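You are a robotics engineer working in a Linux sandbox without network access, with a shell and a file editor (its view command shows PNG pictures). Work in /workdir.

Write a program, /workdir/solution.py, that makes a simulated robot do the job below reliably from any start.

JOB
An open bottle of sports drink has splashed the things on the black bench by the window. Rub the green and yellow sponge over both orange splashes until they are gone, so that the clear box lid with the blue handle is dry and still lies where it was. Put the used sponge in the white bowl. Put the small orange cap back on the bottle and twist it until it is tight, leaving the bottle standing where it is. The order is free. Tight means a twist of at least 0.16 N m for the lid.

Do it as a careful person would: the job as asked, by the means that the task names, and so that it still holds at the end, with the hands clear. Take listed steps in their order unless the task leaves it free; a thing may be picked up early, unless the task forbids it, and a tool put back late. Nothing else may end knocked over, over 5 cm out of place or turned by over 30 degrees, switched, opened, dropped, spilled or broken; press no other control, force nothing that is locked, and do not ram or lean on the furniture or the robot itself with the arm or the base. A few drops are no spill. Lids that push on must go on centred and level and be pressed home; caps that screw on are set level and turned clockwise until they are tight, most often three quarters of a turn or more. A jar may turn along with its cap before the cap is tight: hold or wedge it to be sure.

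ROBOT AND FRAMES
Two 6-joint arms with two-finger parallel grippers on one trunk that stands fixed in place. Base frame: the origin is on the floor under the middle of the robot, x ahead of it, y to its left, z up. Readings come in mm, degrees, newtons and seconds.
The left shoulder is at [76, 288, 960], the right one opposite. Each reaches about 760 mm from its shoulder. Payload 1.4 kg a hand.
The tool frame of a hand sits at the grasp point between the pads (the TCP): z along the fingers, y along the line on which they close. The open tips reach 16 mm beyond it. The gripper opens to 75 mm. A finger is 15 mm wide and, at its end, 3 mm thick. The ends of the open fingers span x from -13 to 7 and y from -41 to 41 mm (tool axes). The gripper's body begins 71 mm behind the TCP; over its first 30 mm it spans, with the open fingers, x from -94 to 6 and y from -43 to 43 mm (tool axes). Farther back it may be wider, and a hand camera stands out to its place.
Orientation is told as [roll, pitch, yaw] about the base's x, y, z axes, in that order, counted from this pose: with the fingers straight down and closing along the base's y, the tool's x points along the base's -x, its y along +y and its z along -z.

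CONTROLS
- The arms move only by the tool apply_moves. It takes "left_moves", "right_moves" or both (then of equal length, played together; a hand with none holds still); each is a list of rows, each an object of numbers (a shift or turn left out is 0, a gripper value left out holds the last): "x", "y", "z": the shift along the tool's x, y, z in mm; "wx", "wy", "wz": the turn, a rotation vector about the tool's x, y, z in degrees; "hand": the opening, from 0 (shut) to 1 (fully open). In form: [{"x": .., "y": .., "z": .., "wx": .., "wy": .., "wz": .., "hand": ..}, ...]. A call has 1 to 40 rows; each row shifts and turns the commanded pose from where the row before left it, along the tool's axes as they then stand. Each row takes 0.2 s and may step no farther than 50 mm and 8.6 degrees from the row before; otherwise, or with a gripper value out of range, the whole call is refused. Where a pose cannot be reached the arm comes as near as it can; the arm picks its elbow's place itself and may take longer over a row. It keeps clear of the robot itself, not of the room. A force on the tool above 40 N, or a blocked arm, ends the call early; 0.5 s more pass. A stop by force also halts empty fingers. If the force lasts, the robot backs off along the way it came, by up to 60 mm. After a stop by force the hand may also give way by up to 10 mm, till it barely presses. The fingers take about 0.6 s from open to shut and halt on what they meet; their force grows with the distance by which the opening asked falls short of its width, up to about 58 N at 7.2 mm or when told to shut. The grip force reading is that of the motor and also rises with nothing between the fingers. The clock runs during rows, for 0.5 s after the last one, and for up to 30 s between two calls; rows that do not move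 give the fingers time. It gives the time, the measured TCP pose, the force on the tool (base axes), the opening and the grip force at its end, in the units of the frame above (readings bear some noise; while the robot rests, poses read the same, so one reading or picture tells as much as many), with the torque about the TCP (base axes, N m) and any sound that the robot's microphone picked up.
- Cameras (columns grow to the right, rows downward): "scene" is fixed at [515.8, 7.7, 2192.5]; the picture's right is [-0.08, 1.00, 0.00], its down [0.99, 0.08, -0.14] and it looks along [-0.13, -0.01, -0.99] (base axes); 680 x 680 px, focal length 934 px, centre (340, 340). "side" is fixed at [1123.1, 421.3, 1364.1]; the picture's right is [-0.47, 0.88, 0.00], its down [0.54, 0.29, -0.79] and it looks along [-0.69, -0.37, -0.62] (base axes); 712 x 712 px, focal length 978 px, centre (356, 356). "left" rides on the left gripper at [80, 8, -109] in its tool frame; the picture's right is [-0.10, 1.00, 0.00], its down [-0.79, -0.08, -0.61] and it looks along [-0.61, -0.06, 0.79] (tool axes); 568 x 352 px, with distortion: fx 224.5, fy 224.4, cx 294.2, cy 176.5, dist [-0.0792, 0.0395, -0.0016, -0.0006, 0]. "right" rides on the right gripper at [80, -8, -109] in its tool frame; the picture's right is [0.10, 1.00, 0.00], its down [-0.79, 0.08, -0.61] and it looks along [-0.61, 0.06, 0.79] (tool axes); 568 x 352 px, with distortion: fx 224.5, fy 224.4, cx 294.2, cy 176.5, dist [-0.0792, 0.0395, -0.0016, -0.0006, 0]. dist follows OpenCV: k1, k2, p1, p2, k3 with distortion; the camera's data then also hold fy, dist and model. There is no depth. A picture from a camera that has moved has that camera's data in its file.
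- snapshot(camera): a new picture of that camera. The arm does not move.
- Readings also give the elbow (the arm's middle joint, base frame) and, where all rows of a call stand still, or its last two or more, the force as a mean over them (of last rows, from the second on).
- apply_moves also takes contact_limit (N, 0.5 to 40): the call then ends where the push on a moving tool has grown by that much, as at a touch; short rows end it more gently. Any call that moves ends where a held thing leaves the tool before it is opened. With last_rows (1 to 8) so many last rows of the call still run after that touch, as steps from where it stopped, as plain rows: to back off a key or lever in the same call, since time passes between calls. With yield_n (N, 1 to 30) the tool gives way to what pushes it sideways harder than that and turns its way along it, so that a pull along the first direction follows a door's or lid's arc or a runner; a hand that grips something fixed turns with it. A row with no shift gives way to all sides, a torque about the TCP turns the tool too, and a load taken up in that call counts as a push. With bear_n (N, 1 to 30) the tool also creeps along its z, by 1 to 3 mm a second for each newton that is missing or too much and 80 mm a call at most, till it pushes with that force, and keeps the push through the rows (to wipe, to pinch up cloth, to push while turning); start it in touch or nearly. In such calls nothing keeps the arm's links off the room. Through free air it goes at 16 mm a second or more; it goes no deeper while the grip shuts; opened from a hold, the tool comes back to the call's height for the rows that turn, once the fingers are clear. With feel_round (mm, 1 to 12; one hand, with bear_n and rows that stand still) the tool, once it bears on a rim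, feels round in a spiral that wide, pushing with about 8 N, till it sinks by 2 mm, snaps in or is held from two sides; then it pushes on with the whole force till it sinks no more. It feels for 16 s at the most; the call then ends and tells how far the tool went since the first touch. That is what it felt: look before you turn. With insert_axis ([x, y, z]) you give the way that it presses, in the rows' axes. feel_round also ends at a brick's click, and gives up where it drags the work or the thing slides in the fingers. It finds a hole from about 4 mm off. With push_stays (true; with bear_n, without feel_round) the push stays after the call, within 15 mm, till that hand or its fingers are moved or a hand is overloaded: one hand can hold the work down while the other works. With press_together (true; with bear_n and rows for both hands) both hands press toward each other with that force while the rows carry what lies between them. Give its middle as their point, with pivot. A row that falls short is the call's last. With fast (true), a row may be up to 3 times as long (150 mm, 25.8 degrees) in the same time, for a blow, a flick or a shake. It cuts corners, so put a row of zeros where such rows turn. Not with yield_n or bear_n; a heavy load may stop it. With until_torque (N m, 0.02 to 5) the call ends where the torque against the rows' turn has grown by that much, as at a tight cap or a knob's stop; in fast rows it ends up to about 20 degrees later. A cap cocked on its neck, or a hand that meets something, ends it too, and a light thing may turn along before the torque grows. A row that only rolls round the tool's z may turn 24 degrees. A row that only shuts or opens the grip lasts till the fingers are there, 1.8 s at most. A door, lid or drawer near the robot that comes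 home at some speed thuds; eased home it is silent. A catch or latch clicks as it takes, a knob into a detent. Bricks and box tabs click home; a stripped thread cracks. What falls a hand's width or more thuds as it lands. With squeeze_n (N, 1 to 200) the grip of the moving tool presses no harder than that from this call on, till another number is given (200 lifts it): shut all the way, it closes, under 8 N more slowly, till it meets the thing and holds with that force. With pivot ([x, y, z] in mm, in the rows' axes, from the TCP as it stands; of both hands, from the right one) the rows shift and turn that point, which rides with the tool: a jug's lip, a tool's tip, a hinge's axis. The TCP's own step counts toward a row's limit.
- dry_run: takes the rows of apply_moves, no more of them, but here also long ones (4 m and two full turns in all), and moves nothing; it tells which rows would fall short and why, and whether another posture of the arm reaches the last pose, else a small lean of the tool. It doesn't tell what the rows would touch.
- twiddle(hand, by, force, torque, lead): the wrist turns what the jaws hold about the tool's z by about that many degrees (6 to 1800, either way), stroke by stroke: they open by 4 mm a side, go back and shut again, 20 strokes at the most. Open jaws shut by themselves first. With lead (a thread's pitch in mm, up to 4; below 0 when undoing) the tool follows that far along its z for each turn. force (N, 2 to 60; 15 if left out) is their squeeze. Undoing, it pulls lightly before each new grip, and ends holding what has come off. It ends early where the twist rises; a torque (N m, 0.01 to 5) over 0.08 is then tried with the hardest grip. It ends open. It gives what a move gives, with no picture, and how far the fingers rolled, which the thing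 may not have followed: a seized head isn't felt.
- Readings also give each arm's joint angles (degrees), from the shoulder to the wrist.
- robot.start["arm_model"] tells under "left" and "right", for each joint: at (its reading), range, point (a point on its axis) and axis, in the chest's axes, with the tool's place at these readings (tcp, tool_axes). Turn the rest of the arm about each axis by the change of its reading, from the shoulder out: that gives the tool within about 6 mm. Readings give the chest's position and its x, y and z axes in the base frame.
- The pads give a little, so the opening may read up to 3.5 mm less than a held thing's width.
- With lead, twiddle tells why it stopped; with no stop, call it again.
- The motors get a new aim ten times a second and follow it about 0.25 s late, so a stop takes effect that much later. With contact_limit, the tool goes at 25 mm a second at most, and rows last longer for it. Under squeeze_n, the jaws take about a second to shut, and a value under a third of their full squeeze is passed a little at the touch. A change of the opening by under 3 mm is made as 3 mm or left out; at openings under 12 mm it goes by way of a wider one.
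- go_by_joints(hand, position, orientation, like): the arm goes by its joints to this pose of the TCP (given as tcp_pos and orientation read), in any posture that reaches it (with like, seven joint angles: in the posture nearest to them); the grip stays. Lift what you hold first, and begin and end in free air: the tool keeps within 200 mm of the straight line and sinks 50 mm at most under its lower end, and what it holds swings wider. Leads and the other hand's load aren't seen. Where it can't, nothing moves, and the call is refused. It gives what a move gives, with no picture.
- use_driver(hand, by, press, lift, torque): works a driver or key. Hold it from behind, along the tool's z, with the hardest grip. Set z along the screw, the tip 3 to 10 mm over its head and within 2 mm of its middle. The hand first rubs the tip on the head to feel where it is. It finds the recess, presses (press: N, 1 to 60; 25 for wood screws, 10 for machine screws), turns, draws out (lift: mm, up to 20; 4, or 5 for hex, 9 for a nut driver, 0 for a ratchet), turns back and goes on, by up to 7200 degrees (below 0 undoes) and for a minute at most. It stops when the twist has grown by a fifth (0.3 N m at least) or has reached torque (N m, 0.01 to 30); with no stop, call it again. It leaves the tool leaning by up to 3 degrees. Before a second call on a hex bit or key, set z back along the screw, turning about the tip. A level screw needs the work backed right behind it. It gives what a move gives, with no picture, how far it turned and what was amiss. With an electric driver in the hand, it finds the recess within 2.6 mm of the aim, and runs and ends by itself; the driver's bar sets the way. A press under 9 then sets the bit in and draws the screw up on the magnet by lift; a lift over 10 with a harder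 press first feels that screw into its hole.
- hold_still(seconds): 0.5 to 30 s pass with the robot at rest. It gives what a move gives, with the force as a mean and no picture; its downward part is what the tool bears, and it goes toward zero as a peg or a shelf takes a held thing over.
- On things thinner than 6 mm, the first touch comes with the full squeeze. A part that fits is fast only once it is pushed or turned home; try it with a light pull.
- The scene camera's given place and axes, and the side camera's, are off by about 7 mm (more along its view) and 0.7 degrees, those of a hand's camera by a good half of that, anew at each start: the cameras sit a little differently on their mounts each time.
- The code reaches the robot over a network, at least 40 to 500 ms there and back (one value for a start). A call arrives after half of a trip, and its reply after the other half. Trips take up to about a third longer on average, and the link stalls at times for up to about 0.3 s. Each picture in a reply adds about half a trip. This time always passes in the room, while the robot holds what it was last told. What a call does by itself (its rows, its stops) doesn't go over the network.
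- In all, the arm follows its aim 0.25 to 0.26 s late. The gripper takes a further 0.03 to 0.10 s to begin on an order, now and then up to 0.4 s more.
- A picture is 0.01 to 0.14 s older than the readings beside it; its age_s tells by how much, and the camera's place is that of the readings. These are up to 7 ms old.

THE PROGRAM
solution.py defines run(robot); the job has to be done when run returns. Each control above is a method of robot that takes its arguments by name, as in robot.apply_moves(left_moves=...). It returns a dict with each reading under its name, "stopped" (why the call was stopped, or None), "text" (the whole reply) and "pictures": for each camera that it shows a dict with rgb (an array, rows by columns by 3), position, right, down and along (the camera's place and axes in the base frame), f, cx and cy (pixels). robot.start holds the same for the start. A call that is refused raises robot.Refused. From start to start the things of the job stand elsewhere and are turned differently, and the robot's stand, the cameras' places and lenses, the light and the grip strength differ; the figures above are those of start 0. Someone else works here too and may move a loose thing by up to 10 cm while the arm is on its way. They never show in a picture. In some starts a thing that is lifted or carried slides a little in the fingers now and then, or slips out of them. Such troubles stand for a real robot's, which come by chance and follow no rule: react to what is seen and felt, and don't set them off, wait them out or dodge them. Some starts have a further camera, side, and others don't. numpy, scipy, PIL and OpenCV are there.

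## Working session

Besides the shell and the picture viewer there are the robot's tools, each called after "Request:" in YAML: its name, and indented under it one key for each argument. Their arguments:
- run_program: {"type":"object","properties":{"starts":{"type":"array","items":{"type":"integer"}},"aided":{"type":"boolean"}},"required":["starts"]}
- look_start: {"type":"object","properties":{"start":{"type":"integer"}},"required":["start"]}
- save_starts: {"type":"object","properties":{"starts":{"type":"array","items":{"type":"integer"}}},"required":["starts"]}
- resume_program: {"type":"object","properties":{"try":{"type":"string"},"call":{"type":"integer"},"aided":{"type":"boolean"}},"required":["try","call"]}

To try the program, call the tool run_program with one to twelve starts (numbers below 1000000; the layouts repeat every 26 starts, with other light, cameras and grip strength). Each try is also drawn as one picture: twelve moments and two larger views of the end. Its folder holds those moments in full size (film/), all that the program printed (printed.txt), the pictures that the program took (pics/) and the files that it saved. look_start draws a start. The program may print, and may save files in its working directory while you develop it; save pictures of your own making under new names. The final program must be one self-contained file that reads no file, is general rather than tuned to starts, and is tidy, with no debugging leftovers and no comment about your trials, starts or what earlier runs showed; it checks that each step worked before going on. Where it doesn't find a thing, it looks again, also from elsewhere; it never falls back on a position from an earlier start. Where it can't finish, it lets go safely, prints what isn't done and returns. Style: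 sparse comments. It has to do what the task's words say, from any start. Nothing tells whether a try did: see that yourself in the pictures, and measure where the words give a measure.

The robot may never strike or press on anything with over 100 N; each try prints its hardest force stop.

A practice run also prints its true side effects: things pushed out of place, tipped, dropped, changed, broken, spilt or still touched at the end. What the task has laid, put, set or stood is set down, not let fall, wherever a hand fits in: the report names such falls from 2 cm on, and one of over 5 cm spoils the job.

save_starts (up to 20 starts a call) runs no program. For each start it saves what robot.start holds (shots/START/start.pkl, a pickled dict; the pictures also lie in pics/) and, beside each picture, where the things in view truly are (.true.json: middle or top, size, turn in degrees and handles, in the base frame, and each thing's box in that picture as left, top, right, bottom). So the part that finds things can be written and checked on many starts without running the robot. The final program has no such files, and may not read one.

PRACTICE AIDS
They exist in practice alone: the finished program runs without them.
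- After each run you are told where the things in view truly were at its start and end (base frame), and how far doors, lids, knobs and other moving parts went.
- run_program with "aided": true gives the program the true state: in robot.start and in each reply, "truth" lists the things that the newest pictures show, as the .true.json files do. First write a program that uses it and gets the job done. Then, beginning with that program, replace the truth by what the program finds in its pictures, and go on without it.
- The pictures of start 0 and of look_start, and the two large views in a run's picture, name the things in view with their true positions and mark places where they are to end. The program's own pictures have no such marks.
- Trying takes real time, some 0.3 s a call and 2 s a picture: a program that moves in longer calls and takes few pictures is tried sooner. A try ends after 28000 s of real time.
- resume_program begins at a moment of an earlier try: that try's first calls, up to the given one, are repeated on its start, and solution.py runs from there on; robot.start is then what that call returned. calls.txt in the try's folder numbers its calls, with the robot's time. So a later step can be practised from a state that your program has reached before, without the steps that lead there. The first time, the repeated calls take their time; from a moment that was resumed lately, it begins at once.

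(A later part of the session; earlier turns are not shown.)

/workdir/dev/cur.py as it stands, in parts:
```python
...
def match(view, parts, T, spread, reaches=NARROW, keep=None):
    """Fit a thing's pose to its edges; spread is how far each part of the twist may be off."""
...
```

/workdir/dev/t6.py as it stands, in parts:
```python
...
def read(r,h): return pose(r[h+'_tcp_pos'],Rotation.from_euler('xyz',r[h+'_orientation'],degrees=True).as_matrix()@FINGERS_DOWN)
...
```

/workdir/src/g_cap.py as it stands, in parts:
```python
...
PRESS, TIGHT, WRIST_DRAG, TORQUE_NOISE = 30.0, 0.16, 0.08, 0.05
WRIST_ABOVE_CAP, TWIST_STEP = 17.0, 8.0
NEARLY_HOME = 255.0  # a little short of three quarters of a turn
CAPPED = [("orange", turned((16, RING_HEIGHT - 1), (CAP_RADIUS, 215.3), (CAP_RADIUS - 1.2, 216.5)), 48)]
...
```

```bash
cd /workdir; tail -60 runs/051_start5200/log.txt | cut -c1-240; echo; cat dev/dbg.py | head -120
```

```text
LEVEL 1.0
#194  r 7  t327 [392.4 -249.3 663.2] [0.8 -19.5 91.8] F [-1.6 -0.4 3.5] M [-0.06 0.05 0.02] op 47.5 0.0  (396,-244,651,40,0) (396,-244,546,-20,0) 
#195 snap right
recentre 0.77 [0.4 0.2] 0.46
LEVEL 0.81
#196  r 1 {'squeeze_n': 40.0} t329 [393.3 -249.1 663.2] [0.6 -19.5 91.8] F [-2.1 -0.3 2.2] M [-0.05 -0.07 -0.01] op 30.4 38.8  (396,-244,651,40,0) (396,-244,547,-20,0) 
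#197  r 4  t331 [389.3 -251 660.4] [1.3 -19 91.5] F [-0.1 -0.2 26.5] M [-0.03 -0.07 -0.01] op 30.4 39.1  (395,-244,651,40,0) (396,-244,546,-20,0) 
#198  r 2  t332 [388.7 -251.1 660.2] [1.3 -18.9 91.5] F [0.2 0.7 27.6] M [0 -0.16 0.03] op 30.4 39.2  (396,-244,651,40,0) (396,-244,546,-20,0) 
#199  r 2  t333 [388.7 -251.1 660.2] [1.3 -18.9 91.4] F [-0.5 -0.3 28.8] M [-0.03 -0.15 0] op 30.4 39.5  (396,-245,651,41,0) (396,-244,546,-20,0) 
#200  r 2  t334 [387.6 -250.6 660.1] [1.6 -18.8 83.9] F [2.2 -0.3 26.4] M [-0.05 -0.07 0.12] op 30.4 38.8  (396,-245,651,33,0) (396,-244,546,-20,0) 
#201  r 2  t336 [386.5 -250.5 660.2] [1.6 -18.7 76.2] F [1.8 -1 25.9] M [0 0.01 0.1] op 30.4 38.5  (395,-245,651,25,0) (396,-244,546,-20,0) 
#202  r 2  t337 [385.8 -249.9 659.9] [1.8 -18.5 68.7] F [2.7 -0.3 25.4] M [0.02 0 0.12] op 30.4 39.1  (395,-244,651,18,0) (396,-244,546,-20,0) 
#203  r 2  t338 [384.4 -249.7 659.7] [2.1 -18.3 60.8] F [0.7 -0.1 23.6] M [0 -0.11 0.1] op 30.4 39.3  (395,-245,651,10,0) (396,-244,546,-20,0) 
#204  r 2  t339 [384.3 -249.4 659.6] [2.3 -18 53.2] F [1.6 -0.2 24.5] M [-0.04 -0.14 0.06] op 30.4 39.1  (396,-244,651,3,0) (396,-244,546,-20,0) 
#205  r 2  t340 [383.3 -249 659.6] [2.5 -17.8 45.6] F [-0.1 -0.8 25.1] M [-0.05 -0.21 0.12] op 30.4 39.1  (395,-245,651,-5,0) (396,-244,546,-20,0) 
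#206  r 2  t341 [383 -248.5 659.2] [2.6 -17.4 38] F [1.8 -1.4 24.1] M [0.02 -0.17 0.09] op 30.4 38.9  (396,-244,651,-12,0) (396,-244,546,-20,0) 
#207  r 2  t342 [382.6 -248 659] [2.6 -17.2 30.5] F [1.2 -1.2 25.1] M [-0.02 -0.16 0.16] op 30.4 38.2  (396,-244,650,-20,0) (396,-244,546,-20,0) 
#208  r 2  t344 [382.3 -247.2 659.1] [2.7 -17.1 22.9] F [1 -0.4 25.6] M [-0.01 -0.07 0.09] op 30.4 39.4  (395,-244,650,-27,0) (395,-244,546,-20,0) 
#209  r 2  t345 [382.3 -246.9 658.8] [2.8 -16.7 15] F [1.2 -0.6 25.8] M [-0.05 -0.18 0.07] op 30.4 39.0  (396,-244,650,-35,0) (396,-244,546,-20,0) 
#210  r 2  t346 [382 -246.3 658.4] [2.6 -16.4 7.4] F [0.9 -0.8 28.2] M [-0.09 -0.31 0.08] op 30.4 38.8  (396,-244,650,-42,0) (396,-244,546,-20,0) 
#211  r 2  t347 [382.4 -245.9 658.3] [2.4 -16 0.5] F [-1.7 -0.8 28.3] M [-0.15 -0.41 0.21] op 30.4 38.4  (396,-244,650,-49,0) (396,-244,546,-20,0) 
#212  r 2  t348 [381.4 -245.7 656.6] [2 -15.3 -6.1] F [-0.9 -1.2 29.3] M [-0.17 -0.4 0.26] op 30.4 39.1  (396,-244,650,-56,0) (396,-244,546,-20,0) 
TORQUES 0.02 0.1 [0.12, 0.1, 0.12, 0.1, 0.06, 0.12, 0.09, 0.16, 0.09, 0.07, 0.08, 0.21, 0.26]
#213  r 2  t350 [387.7 -244.7 660.1] [2.4 -16.3 -6.2] F [-1.4 0.8 14.5] M [-0.1 -0.22 -0.01] op 30.4 38.7  (396,-244,650,-56,0) (396,-244,546,-20,0) 
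#214  r 2  t351 [388.9 -243.4 661] [2.4 -16.6 -6.2] F [0.7 0.3 7.6] M [-0.02 -0.09 -0.04] op 30.4 38.4  (396,-244,650,-55,0) (396,-244,546,-20,0) 
#215  r 2  t352 [389.4 -243.3 661.5] [2.5 -16.6 -6.4] F [0 -0.4 1.8] M [0.04 0 0] op 30.4 38.8  (396,-244,650,-55,0) (396,-244,546,-20,0) 
#216  r 2  t353 [389.6 -243.1 661.5] [2.5 -16.6 -6.4] F [-1.9 -0.8 0.6] M [0.01 -0.08 0.03] op 30.4 38.6  (396,-244,650,-55,0) (396,-244,547,-20,0) 
#217  r 1  t354 [389.7 -243.4 661.6] [2.5 -16.6 -6.4] F [-0.1 0.5 0.6] M [0 -0.02 -0.01] op 48.5 0.0  (396,-244,650,-55,0) (396,-244,546,-20,0) 
#218  r 7  t356 [389.4 -243.5 686.4] [2.4 -16.3 -6.4] F [1.8 0.1 -3.7] M [-0.01 -0.06 0] op 48.5 0.2  (396,-244,650,-55,0) (396,-244,546,-20,0) 
STROKE 259 0.0 0.025
#219  r 30  t363 [395.1 -248 690.1] [0.4 -19.5 91.8] F [-0.9 -0.4 0.5] M [-0.01 -0.04 0.01] op 48.5 0.0  (396,-244,650,-55,0) (396,-244,546,-20,0) 
#220  r 5  t365 [393.3 -248.9 682] [1 -19.5 91.6] F [-1.2 -0.1 1.2] M [-0.03 0.02 -0.05] op 48.5 0.1  (396,-244,650,-55,0) (396,-244,546,-20,0) 
#221 snap right
recentre 1.0 [-0.3 -0.5] 0.55
LEVEL 1.0
#222  r 7  t368 [392.9 -249 663.2] [0.9 -19.5 91.6] F [-2.7 -0.2 2] M [-0.09 0.05 -0.02] op 48.5 0.0  (396,-244,650,-55,0) (396,-244,546,-20,0) 
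#223 snap right
recentre 1.0 [0.3 0.1] 0.48
LEVEL 0.98
#224  r 1 {'squeeze_n': 40.0} t370 [394.7 -248.7 662.9] [0.8 -19.5 91.7] F [-2.2 0.6 0.9] M [-0.05 -0.05 -0.01] op 30.4 38.2  (397,-244,650,-55,0) (396,-244,547,-20,0) 
#225  r 4  t371 [391.8 -250.8 660.2] [1.4 -19 91.6] F [-1.5 1.2 28.7] M [-0.05 -0.36 0.09] op 30.4 37.9  (396,-244,650,-56,0) (396,-244,547,-20,0) 
#226  r 2  t372 [390.6 -250.8 658.4] [1.9 -18.9 91.6] F [-2.3 0.1 30.7] M [-0.09 -0.29 0.03] op 30.4 37.5  (396,-244,650,-56,0) (396,-244,547,-20,0) 
#227  r 2  t374 [389.4 -250.2 657.5] [2.2 -18.9 91.6] F [-3.6 -0.3 31.6] M [-0.05 -0.26 0.13] op 30.4 37.4  (396,-244,650,-56,0) (396,-244,546,-20,0) 
#228  r 2  t375 [389.3 -251 659.4] [2.4 -18.7 85.1] F [0.1 -1.3 30] M [-0.02 -0.1 0.25] op 30.4 38.6  (396,-244,650,-62,0) (396,-244,546,-21,0) 
#229  r 2  t376 [390.1 -250.4 659.8] [2.3 -18.6 78.7] F [-1.4 0.2 29.4] M [-0.12 -0.21 0.23] op 30.4 38.0  (396,-244,650,-68,0) (396,-244,546,-24,0) 
#230  r 2  t377 [389.1 -249.6 659.3] [2.5 -18.4 72.4] F [-0.4 -0.2 30.1] M [-0.04 -0.11 0.38] op 30.4 37.9  (397,-243,650,-74,0) (397,-243,546,-27,0) 
TORQUES 0.08 0.1 [0.25, 0.23, 0.38]
#231  r 2  t378 [392.4 -247.5 661.3] [2.1 -18.7 72.9] F [-1.4 -0.3 16.9] M [-0.03 -0.18 0.07] op 30.4 38.2  (397,-243,650,-74,0) (397,-243,547,-27,0) 
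#232  r 2  t380 [393.2 -246.8 662] [2.2 -18.9 73] F [-0.1 -0.8 8.2] M [-0.07 -0.08 -0.01] op 30.4 37.9  (397,-243,650,-74,0) (397,-243,547,-27,0) 
#233  r 2  t381 [393.3 -245.7 662.3] [2.3 -18.9 73] F [-1.8 -0.9 3.3] M [0.05 -0.06 0.02] op 30.4 37.8  (397,-243,650,-74,0) (397,-243,547,-28,0) 
#234  r 2  t382 [393.2 -245.6 662.7] [2.4 -18.9 73] F [-1.9 -1 0.4] M [0.03 -0.02 -0.01] op 30.4 38.0  (397,-243,650,-75,0) (396,-243,547,-28,0) 
#235  r 1  t383 [393.3 -245.8 662.7] [2.4 -18.9 73] F [-1.1 -0.3 0.6] M [-0.03 -0.06 -0.01] op 48.5 0.0  (396,-243,650,-75,0) (396,-243,546,-28,0) 
#236  r 7  t385 [393.6 -245.9 687] [2.7 -18.8 72.9] F [2.6 0.1 -2.6] M [0.05 0 -0.03] op 48.5 0.1  (396,-243,650,-75,0) (396,-243,546,-28,0) 
STROKE 278 0.22 0.025
#237 snap right
recentre 1.0 [0.2 2.4] 0.59
LEVEL 1.0
#238  r 6  t388 [395.4 -245.5 772.9] [2.8 -18.8 72.8] F [0.5 -0.6 -3] M [0.04 -0.05 -0.02] op 48.5 0.1  (396,-243,650,-75,0) (396,-243,546,-28,0) 
#239  r 19  t392 [337.1 -324.6 854] [2.8 -0.3 -1.8] F [-0.2 1.3 -1.9] M [0.02 -0.03 0.05] op 48.5 0.0  (396,-243,650,-75,0) (396,-243,546,-28,0) 
#240 snap scene

import pickle,glob,time
np.set_printoptions(linewidth=200,suppress=True)
LOG=open('log.txt','w')
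RESUME=None
def P(*a): print(*a,file=LOG); LOG.flush()
def records(d):
    f=open(f'/workdir/runs/{d}/rec.pkl','rb'); out=[]
    while True:
        try: out.append(pickle.load(f))
        except EOFError: break
    for n,k,r in out:
        for c,p in r['pictures'].items():
            if 'png' in p: p['rgb']=cv2.imdecode(p['png'],1)
    if 'rgb' not in out[0][2]['pictures']['scene']:
        files=[x for x in sorted(glob.glob(f'/workdir/runs/{d}/pics/*.png')) if '/000_' not in x]
        for c,p in out[0][2]['pictures'].items(): p['rgb']=cv2.imread(f'/workdir/runs/{d}/pics/000_{c}.png')[...,::-1]
        for n,k,r in out[1:]:
            for c,p in r['pictures'].items(): p['rgb']=cv2.imread(files.pop(0))[...,::-1]
    return out
class Spy:
    def __init__(s,robot):
        s.r=robot; s.Refused=getattr(robot,'Refused',RuntimeError); s.truth={}; s.n=0; s.watch=[]; s.arms=[]
        s.old=records(RESUME[0])[:RESUME[1]+1] if RESUME else []
        s.start=s.old[0][2] if s.old else robot.start
        s.rec=open('rec.pkl','wb'); s.see(s.start); s.keep('start',{},s.start)
    def keep(s,name,k,r):
        r=dict(r); r['pictures']={c:{**{a:b for a,b in p.items() if a!='rgb'},'png':cv2.imencode('.png',np.asarray(p['rgb'],np.uint8))[1]} for c,p in r.get('pictures',{}).items()}
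        pickle.dump((name,k,r),s.rec); s.rec.flush()
    def see(s,r):
        for t in r.get('truth') or []: s.truth[t['name']]=t
    def __getattr__(s,name):
        def call(**k):
            s.n+=1
            if s.n<len(s.old):
                while name=='snapshot' and s.old[s.n][0]!=name:
                    s.see(s.old[s.n][2]); s.keep(*s.old[s.n]); s.last=s.old[s.n][2]
                    for a in s.arms: a.note(s.last)
                    s.n+=1
                if name!='snapshot' and s.old[s.n][0]=='snapshot':
                    s.n-=1; return s.last
                r=s.old[s.n][2]
                if name!='snapshot': s.last=r
            else: r=getattr(s.r,name)(**k)
            s.see(r); s.keep(name,k,r)
            if name=='snapshot': P(f'#{s.n} snap',k['camera'])
            else:
                h=k.get('hand') or ('left' if 'left_moves' in k else 'right')
                opts={a:(np.round(b,2).tolist() if isinstance(b,(list,float)) else b) for a,b in k.items() if not a.endswith('_moves')}
                n=len(k.get(h+'_moves',[]))
                extra=[l for l in r['text'].split('\n') if not l.startswith(('left_','right_','chest','time')) and 'joints allow' not in l]
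                tr=[(*t['centre'],t.get('yaw'),t.get('tilt')) for t in [s.truth.get(n) for n in s.watch] if t]
                tr=' '.join('('+','.join('%g'%x for x in t if x is not None)+')' for t in tr)
                f=lambda v:'['+' '.join('%g'%x for x in v)+']'
                if h+'_tcp_pos' in r:
                    P(f'#{s.n}',name if name!='apply_moves' else '',h[0],n,opts or '','t%.0f'%r['time'],f(r[h+'_tcp_pos']),f(r[h+'_orientation']),'F',f(r[h+'_contact_force']),'M',f(r[h+'_wrist_torque']),'op',r[h+'_opening'],r[h+'_grasp_force'],'STOP '+str(r['stopped']) if r['stopped'] else '',tr,extra or '')
            return r
        return call
    def t(s,name): 
        t=s.truth.get(name); return t and (t.get('centre'),t.get('yaw'))
```

```bash
cd /workdir; cat > dev/t49.py <<'E'
import glob,re,sys
import numpy as np
from PIL import Image, ImageDraw
def wrap(a): return (a+180)%360-180
allp=[];ends=[]
for d in sorted(glob.glob('runs/05[01]_*')+glob.glob('runs/049_*')+glob.glob('runs/048_*')):
    try: L=open(d+'/log.txt').read().split('\n')
    except: continue
    rows=[]
    for l in L:
        m=re.match(r'#(\d+)\s+r (\d+) .*?t\d+ \[(.*?)\] \[(.*?)\] F \[(.*?)\] M \[(.*?)\] op (\S+) (\S+)\s+\((.*?)\) \((.*?)\)',l)
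        if m:
            g=m.groups(); v=lambda s,sep=None: np.array([float(x) for x in s.split(sep)])
            rows.append(dict(n=int(g[0]),rows=int(g[1]),o=v(g[3]),F=v(g[4]),M=v(g[5]),op=float(g[6]),cap=v(g[8],','),bot=v(g[9],',')))
    k0=next((k for k,r in enumerate(rows) if r['F'][2]>18 and r['cap'][2]>640 and len(r['cap'])>3),None)
    if k0 is None: continue
    rel=0;pts=[];bt=0
    for a,b in zip(rows[k0:],rows[k0+1:]):
        if len(b['cap'])<4 or len(b['bot'])<4: continue
        rel+=-wrap((b['cap'][3]-b['bot'][3])-(a['cap'][3]-a['bot'][3])); bt+=wrap(b['bot'][3]-a['bot'][3])
        if b['rows']==2 and b['F'][2]>15 and b['op']<34 and a['o'][2]-b['o'][2]>3: pts.append((rel,b['M'][2],bt))
    pts=np.array(pts)
    if len(pts)<10: continue
    drag=np.median(pts[pts[:,0]<200,1])
    allp+=[(r,m-drag) for r,m,_ in pts]; ends.append(rel)
    print(d[5:],'end',rel,'bottle',bt,'drag %.2f'%drag,' '.join('%d:%.2f'%(r,m-drag) for r,m,_ in pts if r>235))
allp=np.array(allp)
for lo in range(200,290,4):
    s=allp[(allp[:,0]>=lo)&(allp[:,0]<lo+4),1]
    if len(s): print(lo,len(s),'%.3f %.3f'%(s.mean(),s.std()))
print(sorted(ends))
E
python dev/t49.py | cut -c1-230
```

```text
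048_start1329 end 270.0 bottle -87.0 drag 0.14 242:0.01 249:0.03 252:0.09 252:0.00 252:0.04 253:-0.01 252:0.04 252:-0.02 252:-0.02 252:-0.08 253:-0.06 253:-0.04 253:-0.08 259:0.21 263:0.22 268:0.20 269:0.32 270:0.26
048_start2083 end 264.0 bottle -36.0 drag 0.13 241:-0.06 248:-0.06 250:-0.02 252:-0.01 252:-0.04 252:-0.05 252:-0.07 259:0.21 264:0.29
048_start2126 end 269.0 bottle -15.0 drag 0.08 241:-0.05 248:0.10 255:0.18 257:0.09 263:0.18 267:0.23 270:0.24
048_start2141 end 268.0 bottle -5.0 drag 0.10 240:0.01 247:0.04 254:0.11 258:0.11 264:0.14 268:0.25
048_start2163 end 268.0 bottle -65.0 drag 0.08 240:0.00 248:0.06 254:0.11 256:0.11 256:0.02 256:0.07 256:0.07 256:0.09 256:0.03 257:0.03 256:0.01 256:0.07 257:0.00 262:0.27 268:0.26
048_start2218 end 266.0 bottle -3.0 drag 0.11 240:-0.01 247:0.05 254:0.14 260:0.21 266:0.19
048_start2300 end 269.0 bottle -2.0 drag 0.07 236:0.01 243:0.04 250:0.11 256:0.14 263:0.24 269:0.24
048_start304 end 271.0 bottle -3.0 drag 0.09 237:0.05 245:0.01 252:0.16 259:0.21 264:0.26 271:0.30
048_start306 end 264.0 bottle -52.0 drag 0.08 239:0.03 246:0.04 253:0.10 255:0.15 255:0.08 255:0.08 255:0.07 254:0.12 255:0.23 256:0.14 257:0.20 264:0.23
048_start3152 end 269.0 bottle -9.0 drag 0.10 238:-0.01 245:-0.02 252:0.08 258:0.17 263:0.19 269:0.28 270:0.40
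048_start3378 end 265.0 bottle -11.0 drag 0.10 242:-0.04 248:0.08 255:0.11 261:0.17 261:0.21 265:0.35
048_start686305 end 266.0 bottle -6.0 drag 0.10 236:-0.04 244:0.05 251:0.07 257:0.23 262:0.16 266:0.18
049_start1329 end 268.0 bottle -8.0 drag 0.11 236:-0.04 243:-0.07 250:0.10 257:0.14 261:0.21 265:0.33 268:0.30
049_start2083 end 269.0 bottle -17.0 drag 0.12 241:-0.05 247:0.06 254:0.13 258:0.09 260:0.08 261:0.17 266:0.29 269:0.35
049_start2126 end 270.0 bottle -3.0 drag 0.07 237:0.08 245:0.03 251:0.16 257:0.20 263:0.29 270:0.27
049_start2163 end 267.0 bottle -2.0 drag 0.08 241:0.04 249:0.12 256:0.13 261:0.28 267:0.29
049_start306 end 270.0 bottle -12.0 drag 0.09 242:-0.01 249:0.08 255:0.10 259:0.23 264:0.20 270:0.18 270:0.27
049_start4163 end 268.0 bottle -6.0 drag 0.11 243:-0.03 249:0.06 256:0.11 262:0.23 265:0.21 269:0.34
049_start4180 end 268.0 bottle -2.0 drag 0.10 236:-0.02 244:0.01 251:0.05 257:0.19 263:0.20 269:0.24
049_start4191 end 269.0 bottle -5.0 drag 0.08 242:0.02 249:0.09 255:0.15 262:0.21 266:0.28 270:0.32
049_start4221 end 270.0 bottle -4.0 drag 0.10 241:-0.02 247:0.01 254:0.08 260:0.19 266:0.15 270:0.25
049_start4244 end 269.0 bottle -13.0 drag 0.11 243:0.01 250:0.02 257:0.14 262:0.17 263:0.23 269:0.32 269:0.31
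049_start4267 end 269.0 bottle -3.0 drag 0.14 238:-0.04 245:0.07 252:0.07 259:0.16 265:0.25 269:0.36
049_start4284 end 268.0 bottle -4.0 drag 0.09 237:0.04 245:0.05 251:0.15 255:0.15 262:0.20 268:0.26
050_start1329 end 270.0 bottle -11.0 drag 0.12 243:-0.02 250:-0.02 256:0.07 261:0.08 262:0.05 268:0.33 271:0.30
050_start2083 end 271.0 bottle -16.0 drag 0.12 242:-0.05 249:0.01 255:0.05 261:0.06 263:0.08 263:0.12 269:0.28 271:0.33
050_start2126 end 268.0 bottle -4.0 drag 0.07 238:0.03 246:0.09 252:0.16 258:0.23 263:0.22 268:0.27
050_start2141 end 266.0 bottle -30.0 drag 0.11 239:-0.04 246:0.02 253:0.12 259:0.14 259:-0.04 262:0.16 265:0.13 266:0.04 265:0.11 266:0.16
050_start2300 end 267.0 bottle -1.0 drag 0.08 242:0.07 249:0.13 256:0.12 262:0.18 268:0.24
050_start304 end 270.0 bottle -2.0 drag 0.09 238:0.03 245:0.09 251:0.11 258:0.27 264:0.27 271:0.23
050_start3152 end 271.0 bottle -8.0 drag 0.11 241:0.02 248:0.04 253:0.10 260:0.15 263:0.11 268:0.30 271:0.34
050_start4163 end 270.0 bottle -3.0 drag 0.11 241:-0.07 248:0.03 254:0.10 260:0.17 265:0.34 270:0.27
050_start4191 end 270.0 bottle -8.0 drag 0.08 239:0.02 246:0.03 252:0.10 259:0.15 263:0.15 268:0.29 271:0.43
050_start4221 end 270.0 bottle -2.0 drag 0.10 239:-0.01 246:0.01 253:0.14 259:0.17 265:0.15 270:0.26
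050_start4267 end 270.0 bottle -10.0 drag 0.12 239:-0.07 246:-0.02 253:-0.05 259:0.08 264:0.13 267:0.13 269:0.32 270:0.33
050_start4345 end 269.0 bottle -8.0 drag 0.10 238:0.01 245:0.01 251:0.10 257:0.15 261:0.17 267:0.23 269:0.38
051_start2083 end 270.0 bottle -46.0 drag 0.11 237:0.00 244:0.01 252:0.09 256:0.06 258:0.03 260:0.06 262:0.05 262:0.11 262:-0.07 263:-0.12 262:0.01 268:0.35 271:0.34
051_start2141 end 270.0 bottle -5.0 drag 0.09 242:-0.01 249:0.05 255:0.18 262:0.12 268:0.19 270:0.24
051_start306 end 270.0 bottle -8.0 drag 0.09 240:0.00 247:0.10 253:0.12 259:0.18 265:0.20 270:0.21 270:0.21
051_start3378 end 270.0 bottle -3.0 drag 0.11 240:0.00 247:0.06 253:0.13 260:0.18 265:0.25 270:0.30
051_start5200 end 269.0 bottle -9.0 drag 0.08 237:-0.01 244:0.00 251:0.13 258:0.18 263:0.17 266:0.15 269:0.30
051_start5201 end 270.0 bottle -6.0 drag 0.10 241:-0.03 248:0.07 255:0.12 261:0.19 267:0.27 271:0.25
051_start5204 end 263.0 bottle -7.0 drag 0.08 236:0.02 243:0.04 250:0.10 256:0.19 258:0.21 264:0.30
051_start5209 end 270.0 bottle -18.0 drag 0.09 237:0.00 244:0.05 251:0.08 257:0.17 263:0.16 270:0.17 269:0.17 270:0.19 270:0.20
051_start5212 end 269.0 bottle -2.0 drag 0.07 236:0.07 244:0.05 251:0.14 257:0.21 263:0.21 269:0.25
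051_start5215 end 270.0 bottle -5.0 drag 0.10 237:0.06 244:0.05 251:0.07 257:0.18 262:0.26 268:0.24 271:0.32
051_start5217 end 270.0 bottle -3.0 drag 0.11 241:0.02 248:0.06 254:0.12 261:0.20 266:0.26 270:0.36
051_start5222 end 270.0 bottle -3.0 drag 0.08 238:-0.04 245:0.02 252:0.12 258:0.17 265:0.24 270:0.27
200 24 0.005 0.035
204 29 0.018 0.035
208 21 0.007 0.030
212 29 0.007 0.032
216 22 0.002 0.024
220 28 0.006 0.033
224 22 0.004 0.037
228 26 0.017 0.033
232 26 -0.006 0.024
236 24 0.004 0.039
240 27 -0.009 0.037
244 27 0.035 0.031
248 32 0.072 0.050
252 50 0.073 0.077
256 49 0.133 0.071
260 48 0.157 0.082
264 33 0.219 0.072
268 57 0.280 0.057
[np.float64(263.0), np.float64(264.0), np.float64(264.0), np.float64(265.0), np.float64(266.0), np.float64(266.0), np.float64(266.0), np.float64(267.0), np.float64(267.0), np.float64(268.0), np.float64(268.0), np.float64(268.0), n
```

```bash
cd /workdir; cat > dev/t50.py <<'E'
import glob,re,sys
import numpy as np
def wrap(a): return (a+180)%360-180
for d in sorted(sum([glob.glob(f'runs/{p}_*') for p in sys.argv[1:]],[])):
    try: L=open(d+'/log.txt').read().split('\n')
    except: continue
    prev=None;rel=bt=0;on=False;out=[];tq=''
    for l in L:
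        m=re.match(r'#(\d+)\s+r (\d+) .*?t\d+ \[(.*?)\] \[(.*?)\] F \[(.*?)\] M \[(.*?)\] op (\S+) (\S+)\s+\((.*?)\) \((.*?)\)',l)
        if m:
            g=m.groups(); v=lambda s,sep=None: np.array([float(x) for x in s.split(sep)])
            b=dict(F=v(g[4]),cap=v(g[8],','),bot=v(g[9],','))
            if len(b['cap'])<4 or len(b['bot'])<4: continue
            if on:
                rel+=-wrap((b['cap'][3]-b['bot'][3])-(prev['cap'][3]-prev['bot'][3])); bt+=wrap(b['bot'][3]-prev['bot'][3])
            on=on or (b['F'][2]>18 and b['cap'][2]>640); prev=b
        if l.startswith('TORQUES'): tq=l.count(',')+1
        if l.startswith('STROKE'):
            p=l.split(); out.append(f'[{tq} st, tot {p[1]} rel {rel:.0f} bot {-bt:.0f} tw {p[2]}]')
    print(d[5:].ljust(16),' '.join(out[1:]))
E
python dev/t50.py 049 050 051; grep -n "def screw" -A32 src/g_cap.py
```

```text
049_start1329    [15 st, tot 269 rel 261 bot 3 tw 0.0] [2 st, tot 282 rel 268 bot 8 tw 0.3]
049_start2083    [16 st, tot 279 rel 261 bot 12 tw 0.0] [2 st, tot 291 rel 269 bot 17 tw 0.28]
049_start2126    [13 st, tot 257 rel 257 bot 2 tw 0.0] [2 st, tot 271 rel 270 bot 3 tw 0.26]
049_start2163    [12 st, tot 258 rel 255 bot 2 tw 0.0] [2 st, tot 271 rel 267 bot 2 tw 0.28]
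049_start306     [14 st, tot 267 rel 259 bot 4 tw 0.0] [3 st, tot 286 rel 270 bot 12 tw 0.23]
049_start4163    [13 st, tot 264 rel 262 bot 1 tw 0.0] [2 st, tot 277 rel 268 bot 6 tw 0.22]
049_start4180    [12 st, tot 256 rel 257 bot 1 tw 0.0] [2 st, tot 269 rel 268 bot 2 tw 0.24]
049_start4191    [14 st, tot 265 rel 261 bot 1 tw 0.0] [2 st, tot 277 rel 269 bot 5 tw 0.26]
049_start4221    [13 st, tot 264 rel 260 bot 1 tw 0.0] [2 st, tot 277 rel 270 bot 4 tw 0.25]
049_start4244    [15 st, tot 272 rel 263 bot 7 tw 0.0] [2 st, tot 284 rel 269 bot 13 tw 0.28]
049_start4267    [13 st, tot 257 rel 258 bot 2 tw 0.0] [2 st, tot 270 rel 269 bot 3 tw 0.28]
049_start4284    [13 st, tot 259 rel 255 bot 4 tw 0.0] [2 st, tot 272 rel 268 bot 4 tw 0.24]
050_start1329    [17 st, tot 270 rel 262 bot 8 tw 0.0] [2 st, tot 282 rel 270 bot 11 tw 0.28]
050_start2083    [18 st, tot 273 rel 263 bot 11 tw 0.0] [2 st, tot 287 rel 271 bot 16 tw 0.28]
050_start2126    [13 st, tot 255 rel 257 bot 2 tw 0.0] [2 st, tot 268 rel 268 bot 4 tw 0.22]
050_start2141    [13 st, tot 261 rel 259 bot 1 tw 0.0] [3 st, tot 280 rel 265 bot 13 tw 0.2] [3 st, tot 300 rel 266 bot 30 tw 0.2]
050_start2300    [12 st, tot 256 rel 256 bot 1 tw 0.0] [2 st, tot 268 rel 267 bot 1 tw 0.24]
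050_start304     [12 st, tot 257 rel 258 bot 1 tw 0.0] [2 st, tot 269 rel 270 bot 2 tw 0.25]
050_start3152    [15 st, tot 272 rel 263 bot 4 tw 0.0] [2 st, tot 285 rel 271 bot 8 tw 0.3]
050_start4163    [17 st, tot 262 rel 260 bot 1 tw 0.0] [2 st, tot 274 rel 270 bot 3 tw 0.24]
050_start4191    [14 st, tot 267 rel 263 bot 3 tw 0.0] [2 st, tot 279 rel 270 bot 8 tw 0.32]
050_start4221    [13 st, tot 260 rel 259 bot 1 tw 0.0] [2 st, tot 273 rel 270 bot 2 tw 0.24]
050_start4267    [17 st, tot 269 rel 266 bot 4 tw 0.0] [2 st, tot 282 rel 270 bot 10 tw 0.29]
050_start4345    [15 st, tot 262 rel 261 bot 4 tw 0.0] [2 st, tot 274 rel 269 bot 8 tw 0.28]
051_start2083    [23 st, tot 306 rel 262 bot 42 tw 0.0] [2 st, tot 319 rel 270 bot 46 tw 0.28]
051_start2141    [12 st, tot 257 rel 255 bot 1 tw 0.0] [3 st, tot 276 rel 270 bot 5 tw 0.26]
051_start306     [13 st, tot 265 rel 259 bot 1 tw 0.0] [3 st, tot 284 rel 270 bot 8 tw 0.21]
051_start3378    [13 st, tot 263 rel 260 bot 1 tw 0.0] [2 st, tot 276 rel 270 bot 3 tw 0.22]
051_start5200    [13 st, tot 259 rel 257 bot 1 tw 0.0] [3 st, tot 278 rel 269 bot 9 tw 0.22]
051_start5201    [13 st, tot 261 rel 261 bot 2 tw 0.0] [2 st, tot 274 rel 270 bot 6 tw 0.26]
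051_start5204    [12 st, tot 257 rel 256 bot 2 tw 0.0] [2 st, tot 270 rel 263 bot 7 tw 0.24]
051_start5209    [13 st, tot 261 rel 258 bot 1 tw 0.0] [3 st, tot 280 rel 269 bot 7 tw 0.21] [2 st, tot 292 rel 270 bot 18 tw 0.23]
051_start5212    [12 st, tot 256 rel 257 bot 1 tw 0.0] [2 st, tot 269 rel 269 bot 2 tw 0.23]
051_start5215    [14 st, tot 264 rel 262 bot 1 tw 0.0] [2 st, tot 276 rel 270 bot 5 tw 0.24]
051_start5217    [13 st, tot 259 rel 260 bot 1 tw 0.0] [2 st, tot 271 rel 270 bot 3 tw 0.3]
051_start5222    [13 st, tot 260 rel 258 bot 3 tw 0.0] [2 st, tot 272 rel 270 bot 3 tw 0.26]
241:    def screw(self):
242-        """Stroke by stroke till the cap is tight; a twist that is only just enough is given a second time.
243-        A cocked cap resists as well, so the twist counts only on a level one."""
244-        self.arm.relax()
245-        if self.arm.T[2, 2] > -np.cos(np.radians(28)):
246-            self.let_go()
247-            self.regrip()
248-        # A stretched arm tends to drag the bottle in, so the short last strokes push a little outward.
249-        outward, left = self.neck[:3, 0], self.neck[:3, 1]
250-        slant = np.interp((self.neck[:3, 3] - ARM_ROOT["right"]) @ outward, (320, 440), (0.02, 0.07))
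251-        for _ in range(8):
252-            before, stood, steps = self.tightness, self.neck[:3, 3].copy(), (NEARLY_HOME - self.total) / TWIST_STEP
253-            short = steps < 3
254-            twist = self.stroke(1.1 * PRESS * (slant * outward - UP), 4) if short else self.stroke(-PRESS * UP, steps)
255-            P('STROKE', round(self.total), round(twist, 2), round(slant, 3))
256-            if self.level and self.total > 180:
257-                self.tightness = max(before, twist)
258-            if before > TIGHT or self.tightness > TIGHT + TORQUE_NOISE:
259-                self.find_cap()
260-                return
261-            self.regrip()
262-            if short:  # a bottle that leans on the outer edge of its foot rolls to the left
263-                slant -= 0.01 * np.clip((self.neck[:3, 3] - stood) @ left, -5, 5)
264-        raise Trouble("the cap does not come tight")
265-
266-    def work(self):
267-        hand = self.hand
268-        if self.on_neck:
269-            self.regrip()
270-        else:
271-            if hand.held:
272-                hand.look_around("bottle")
273-                hand.put_on_bench()
```

```bash
cd /workdir; cp -r src old/src_c; python - <<'E'
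p='src/g_cap.py'; s=open(p).read()
a='''NEARLY_HOME = 255.0  # a little short of three quarters of a turn'''
b='''NEARLY_HOME, HOME = 255.0, 270.0  # a cap most often takes three quarters of a turn'''
assert a in s; s=s.replace(a,b)
a='''        """Stroke by stroke till the cap is tight; a twist that is only just enough is given a second time.
        A cocked cap resists as well, so the twist counts only on a level one."""'''
b='''        """Stroke by stroke till the cap is tight; a twist that comes early or is only just enough is given a
        second time. A cocked cap resists as well, so the twist counts only on a level one."""'''
assert a in s; s=s.replace(a,b)
a='''            if before > TIGHT or self.tightness > TIGHT + TORQUE_NOISE:'''
b='''            if before > TIGHT or self.tightness > TIGHT + TORQUE_NOISE and self.total >= HOME:'''
assert a in s; s=s.replace(a,b)
open(p,'w').write(s)
E
python dev/tidy.py; diff old/final_c.py solution.py; grep -n "\bHOME\b" solution.py; python -c "import solution"; for n in 117365 111968 361326 856268 4319 4347 702551 48813 590274 273909 815442 369178; do ls -d runs/*_start$n shots/$n 2>/dev/null; done; python -c "print([n%26 for n in (117365,111968,361326,856268,4319,4347,702551,48813,590274,273909,815442,369178)]); print([n%26 for n in (211107, 983213, 536031, 965058, 318344, 185984, 983705, 330523, 644933, 176427, 943698, 972056)])"
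```

```text
1527 lines
1221c1221
< NEARLY_HOME = 255.0  # a little short of three quarters of a turn
---
> NEARLY_HOME, HOME = 255.0, 270.0  # a cap most often takes three quarters of a turn
1445,1446c1445,1446
<         """Stroke by stroke till the cap is tight; a twist that is only just enough is given a second time.
<         A cocked cap resists as well, so the twist counts only on a level one."""
---
>         """Stroke by stroke till the cap is tight; a twist that comes early or is only just enough is given a
>         second time. A cocked cap resists as well, so the twist counts only on a level one."""
1460c1460
<             if before > TIGHT or self.tightness > TIGHT + TORQUE_NOISE:
---
>             if before > TIGHT or self.tightness > TIGHT + TORQUE_NOISE and self.total >= HOME:
1221:NEARLY_HOME, HOME = 255.0, 270.0  # a cap most often takes three quarters of a turn
1460:            if before > TIGHT or self.tightness > TIGHT + TORQUE_NOISE and self.total >= HOME:
[1, 12, 4, 10, 3, 5, 5, 11, 22, 25, 4, 4]
[13, 23, 15, 16, 0, 6, 21, 11, 3, 17, 2, 20]
```

```bash
cd /workdir; python - <<'E'
import random,glob
used={int(d.split('start')[-1]) for d in glob.glob('runs/*_start*') if d.split('start')[-1].isdigit()}|{int(d.split('/')[-1]) for d in glob.glob('shots/*') if d.split('/')[-1].isdigit()}
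random.seed(77)
out=[]
for r in [1,4,5,7,8,9,10,12,14,18,19,22, 24,25,13,21,0,2,3,6,11,15,16,17]:
    while True:
        n=random.randrange(1000,38000)*26+r
        if n not in used: break
    out.append(n)
print(out[:12]); print(out[12:])
E
```

```text
[456613, 581312, 362211, 435767, 355064, 222049, 524092, 837472, 976626, 431228, 273877, 973202]
[879032, 30159, 503009, 74329, 873106, 320218, 351835, 890428, 688075, 337599, 590840, 573785]
```

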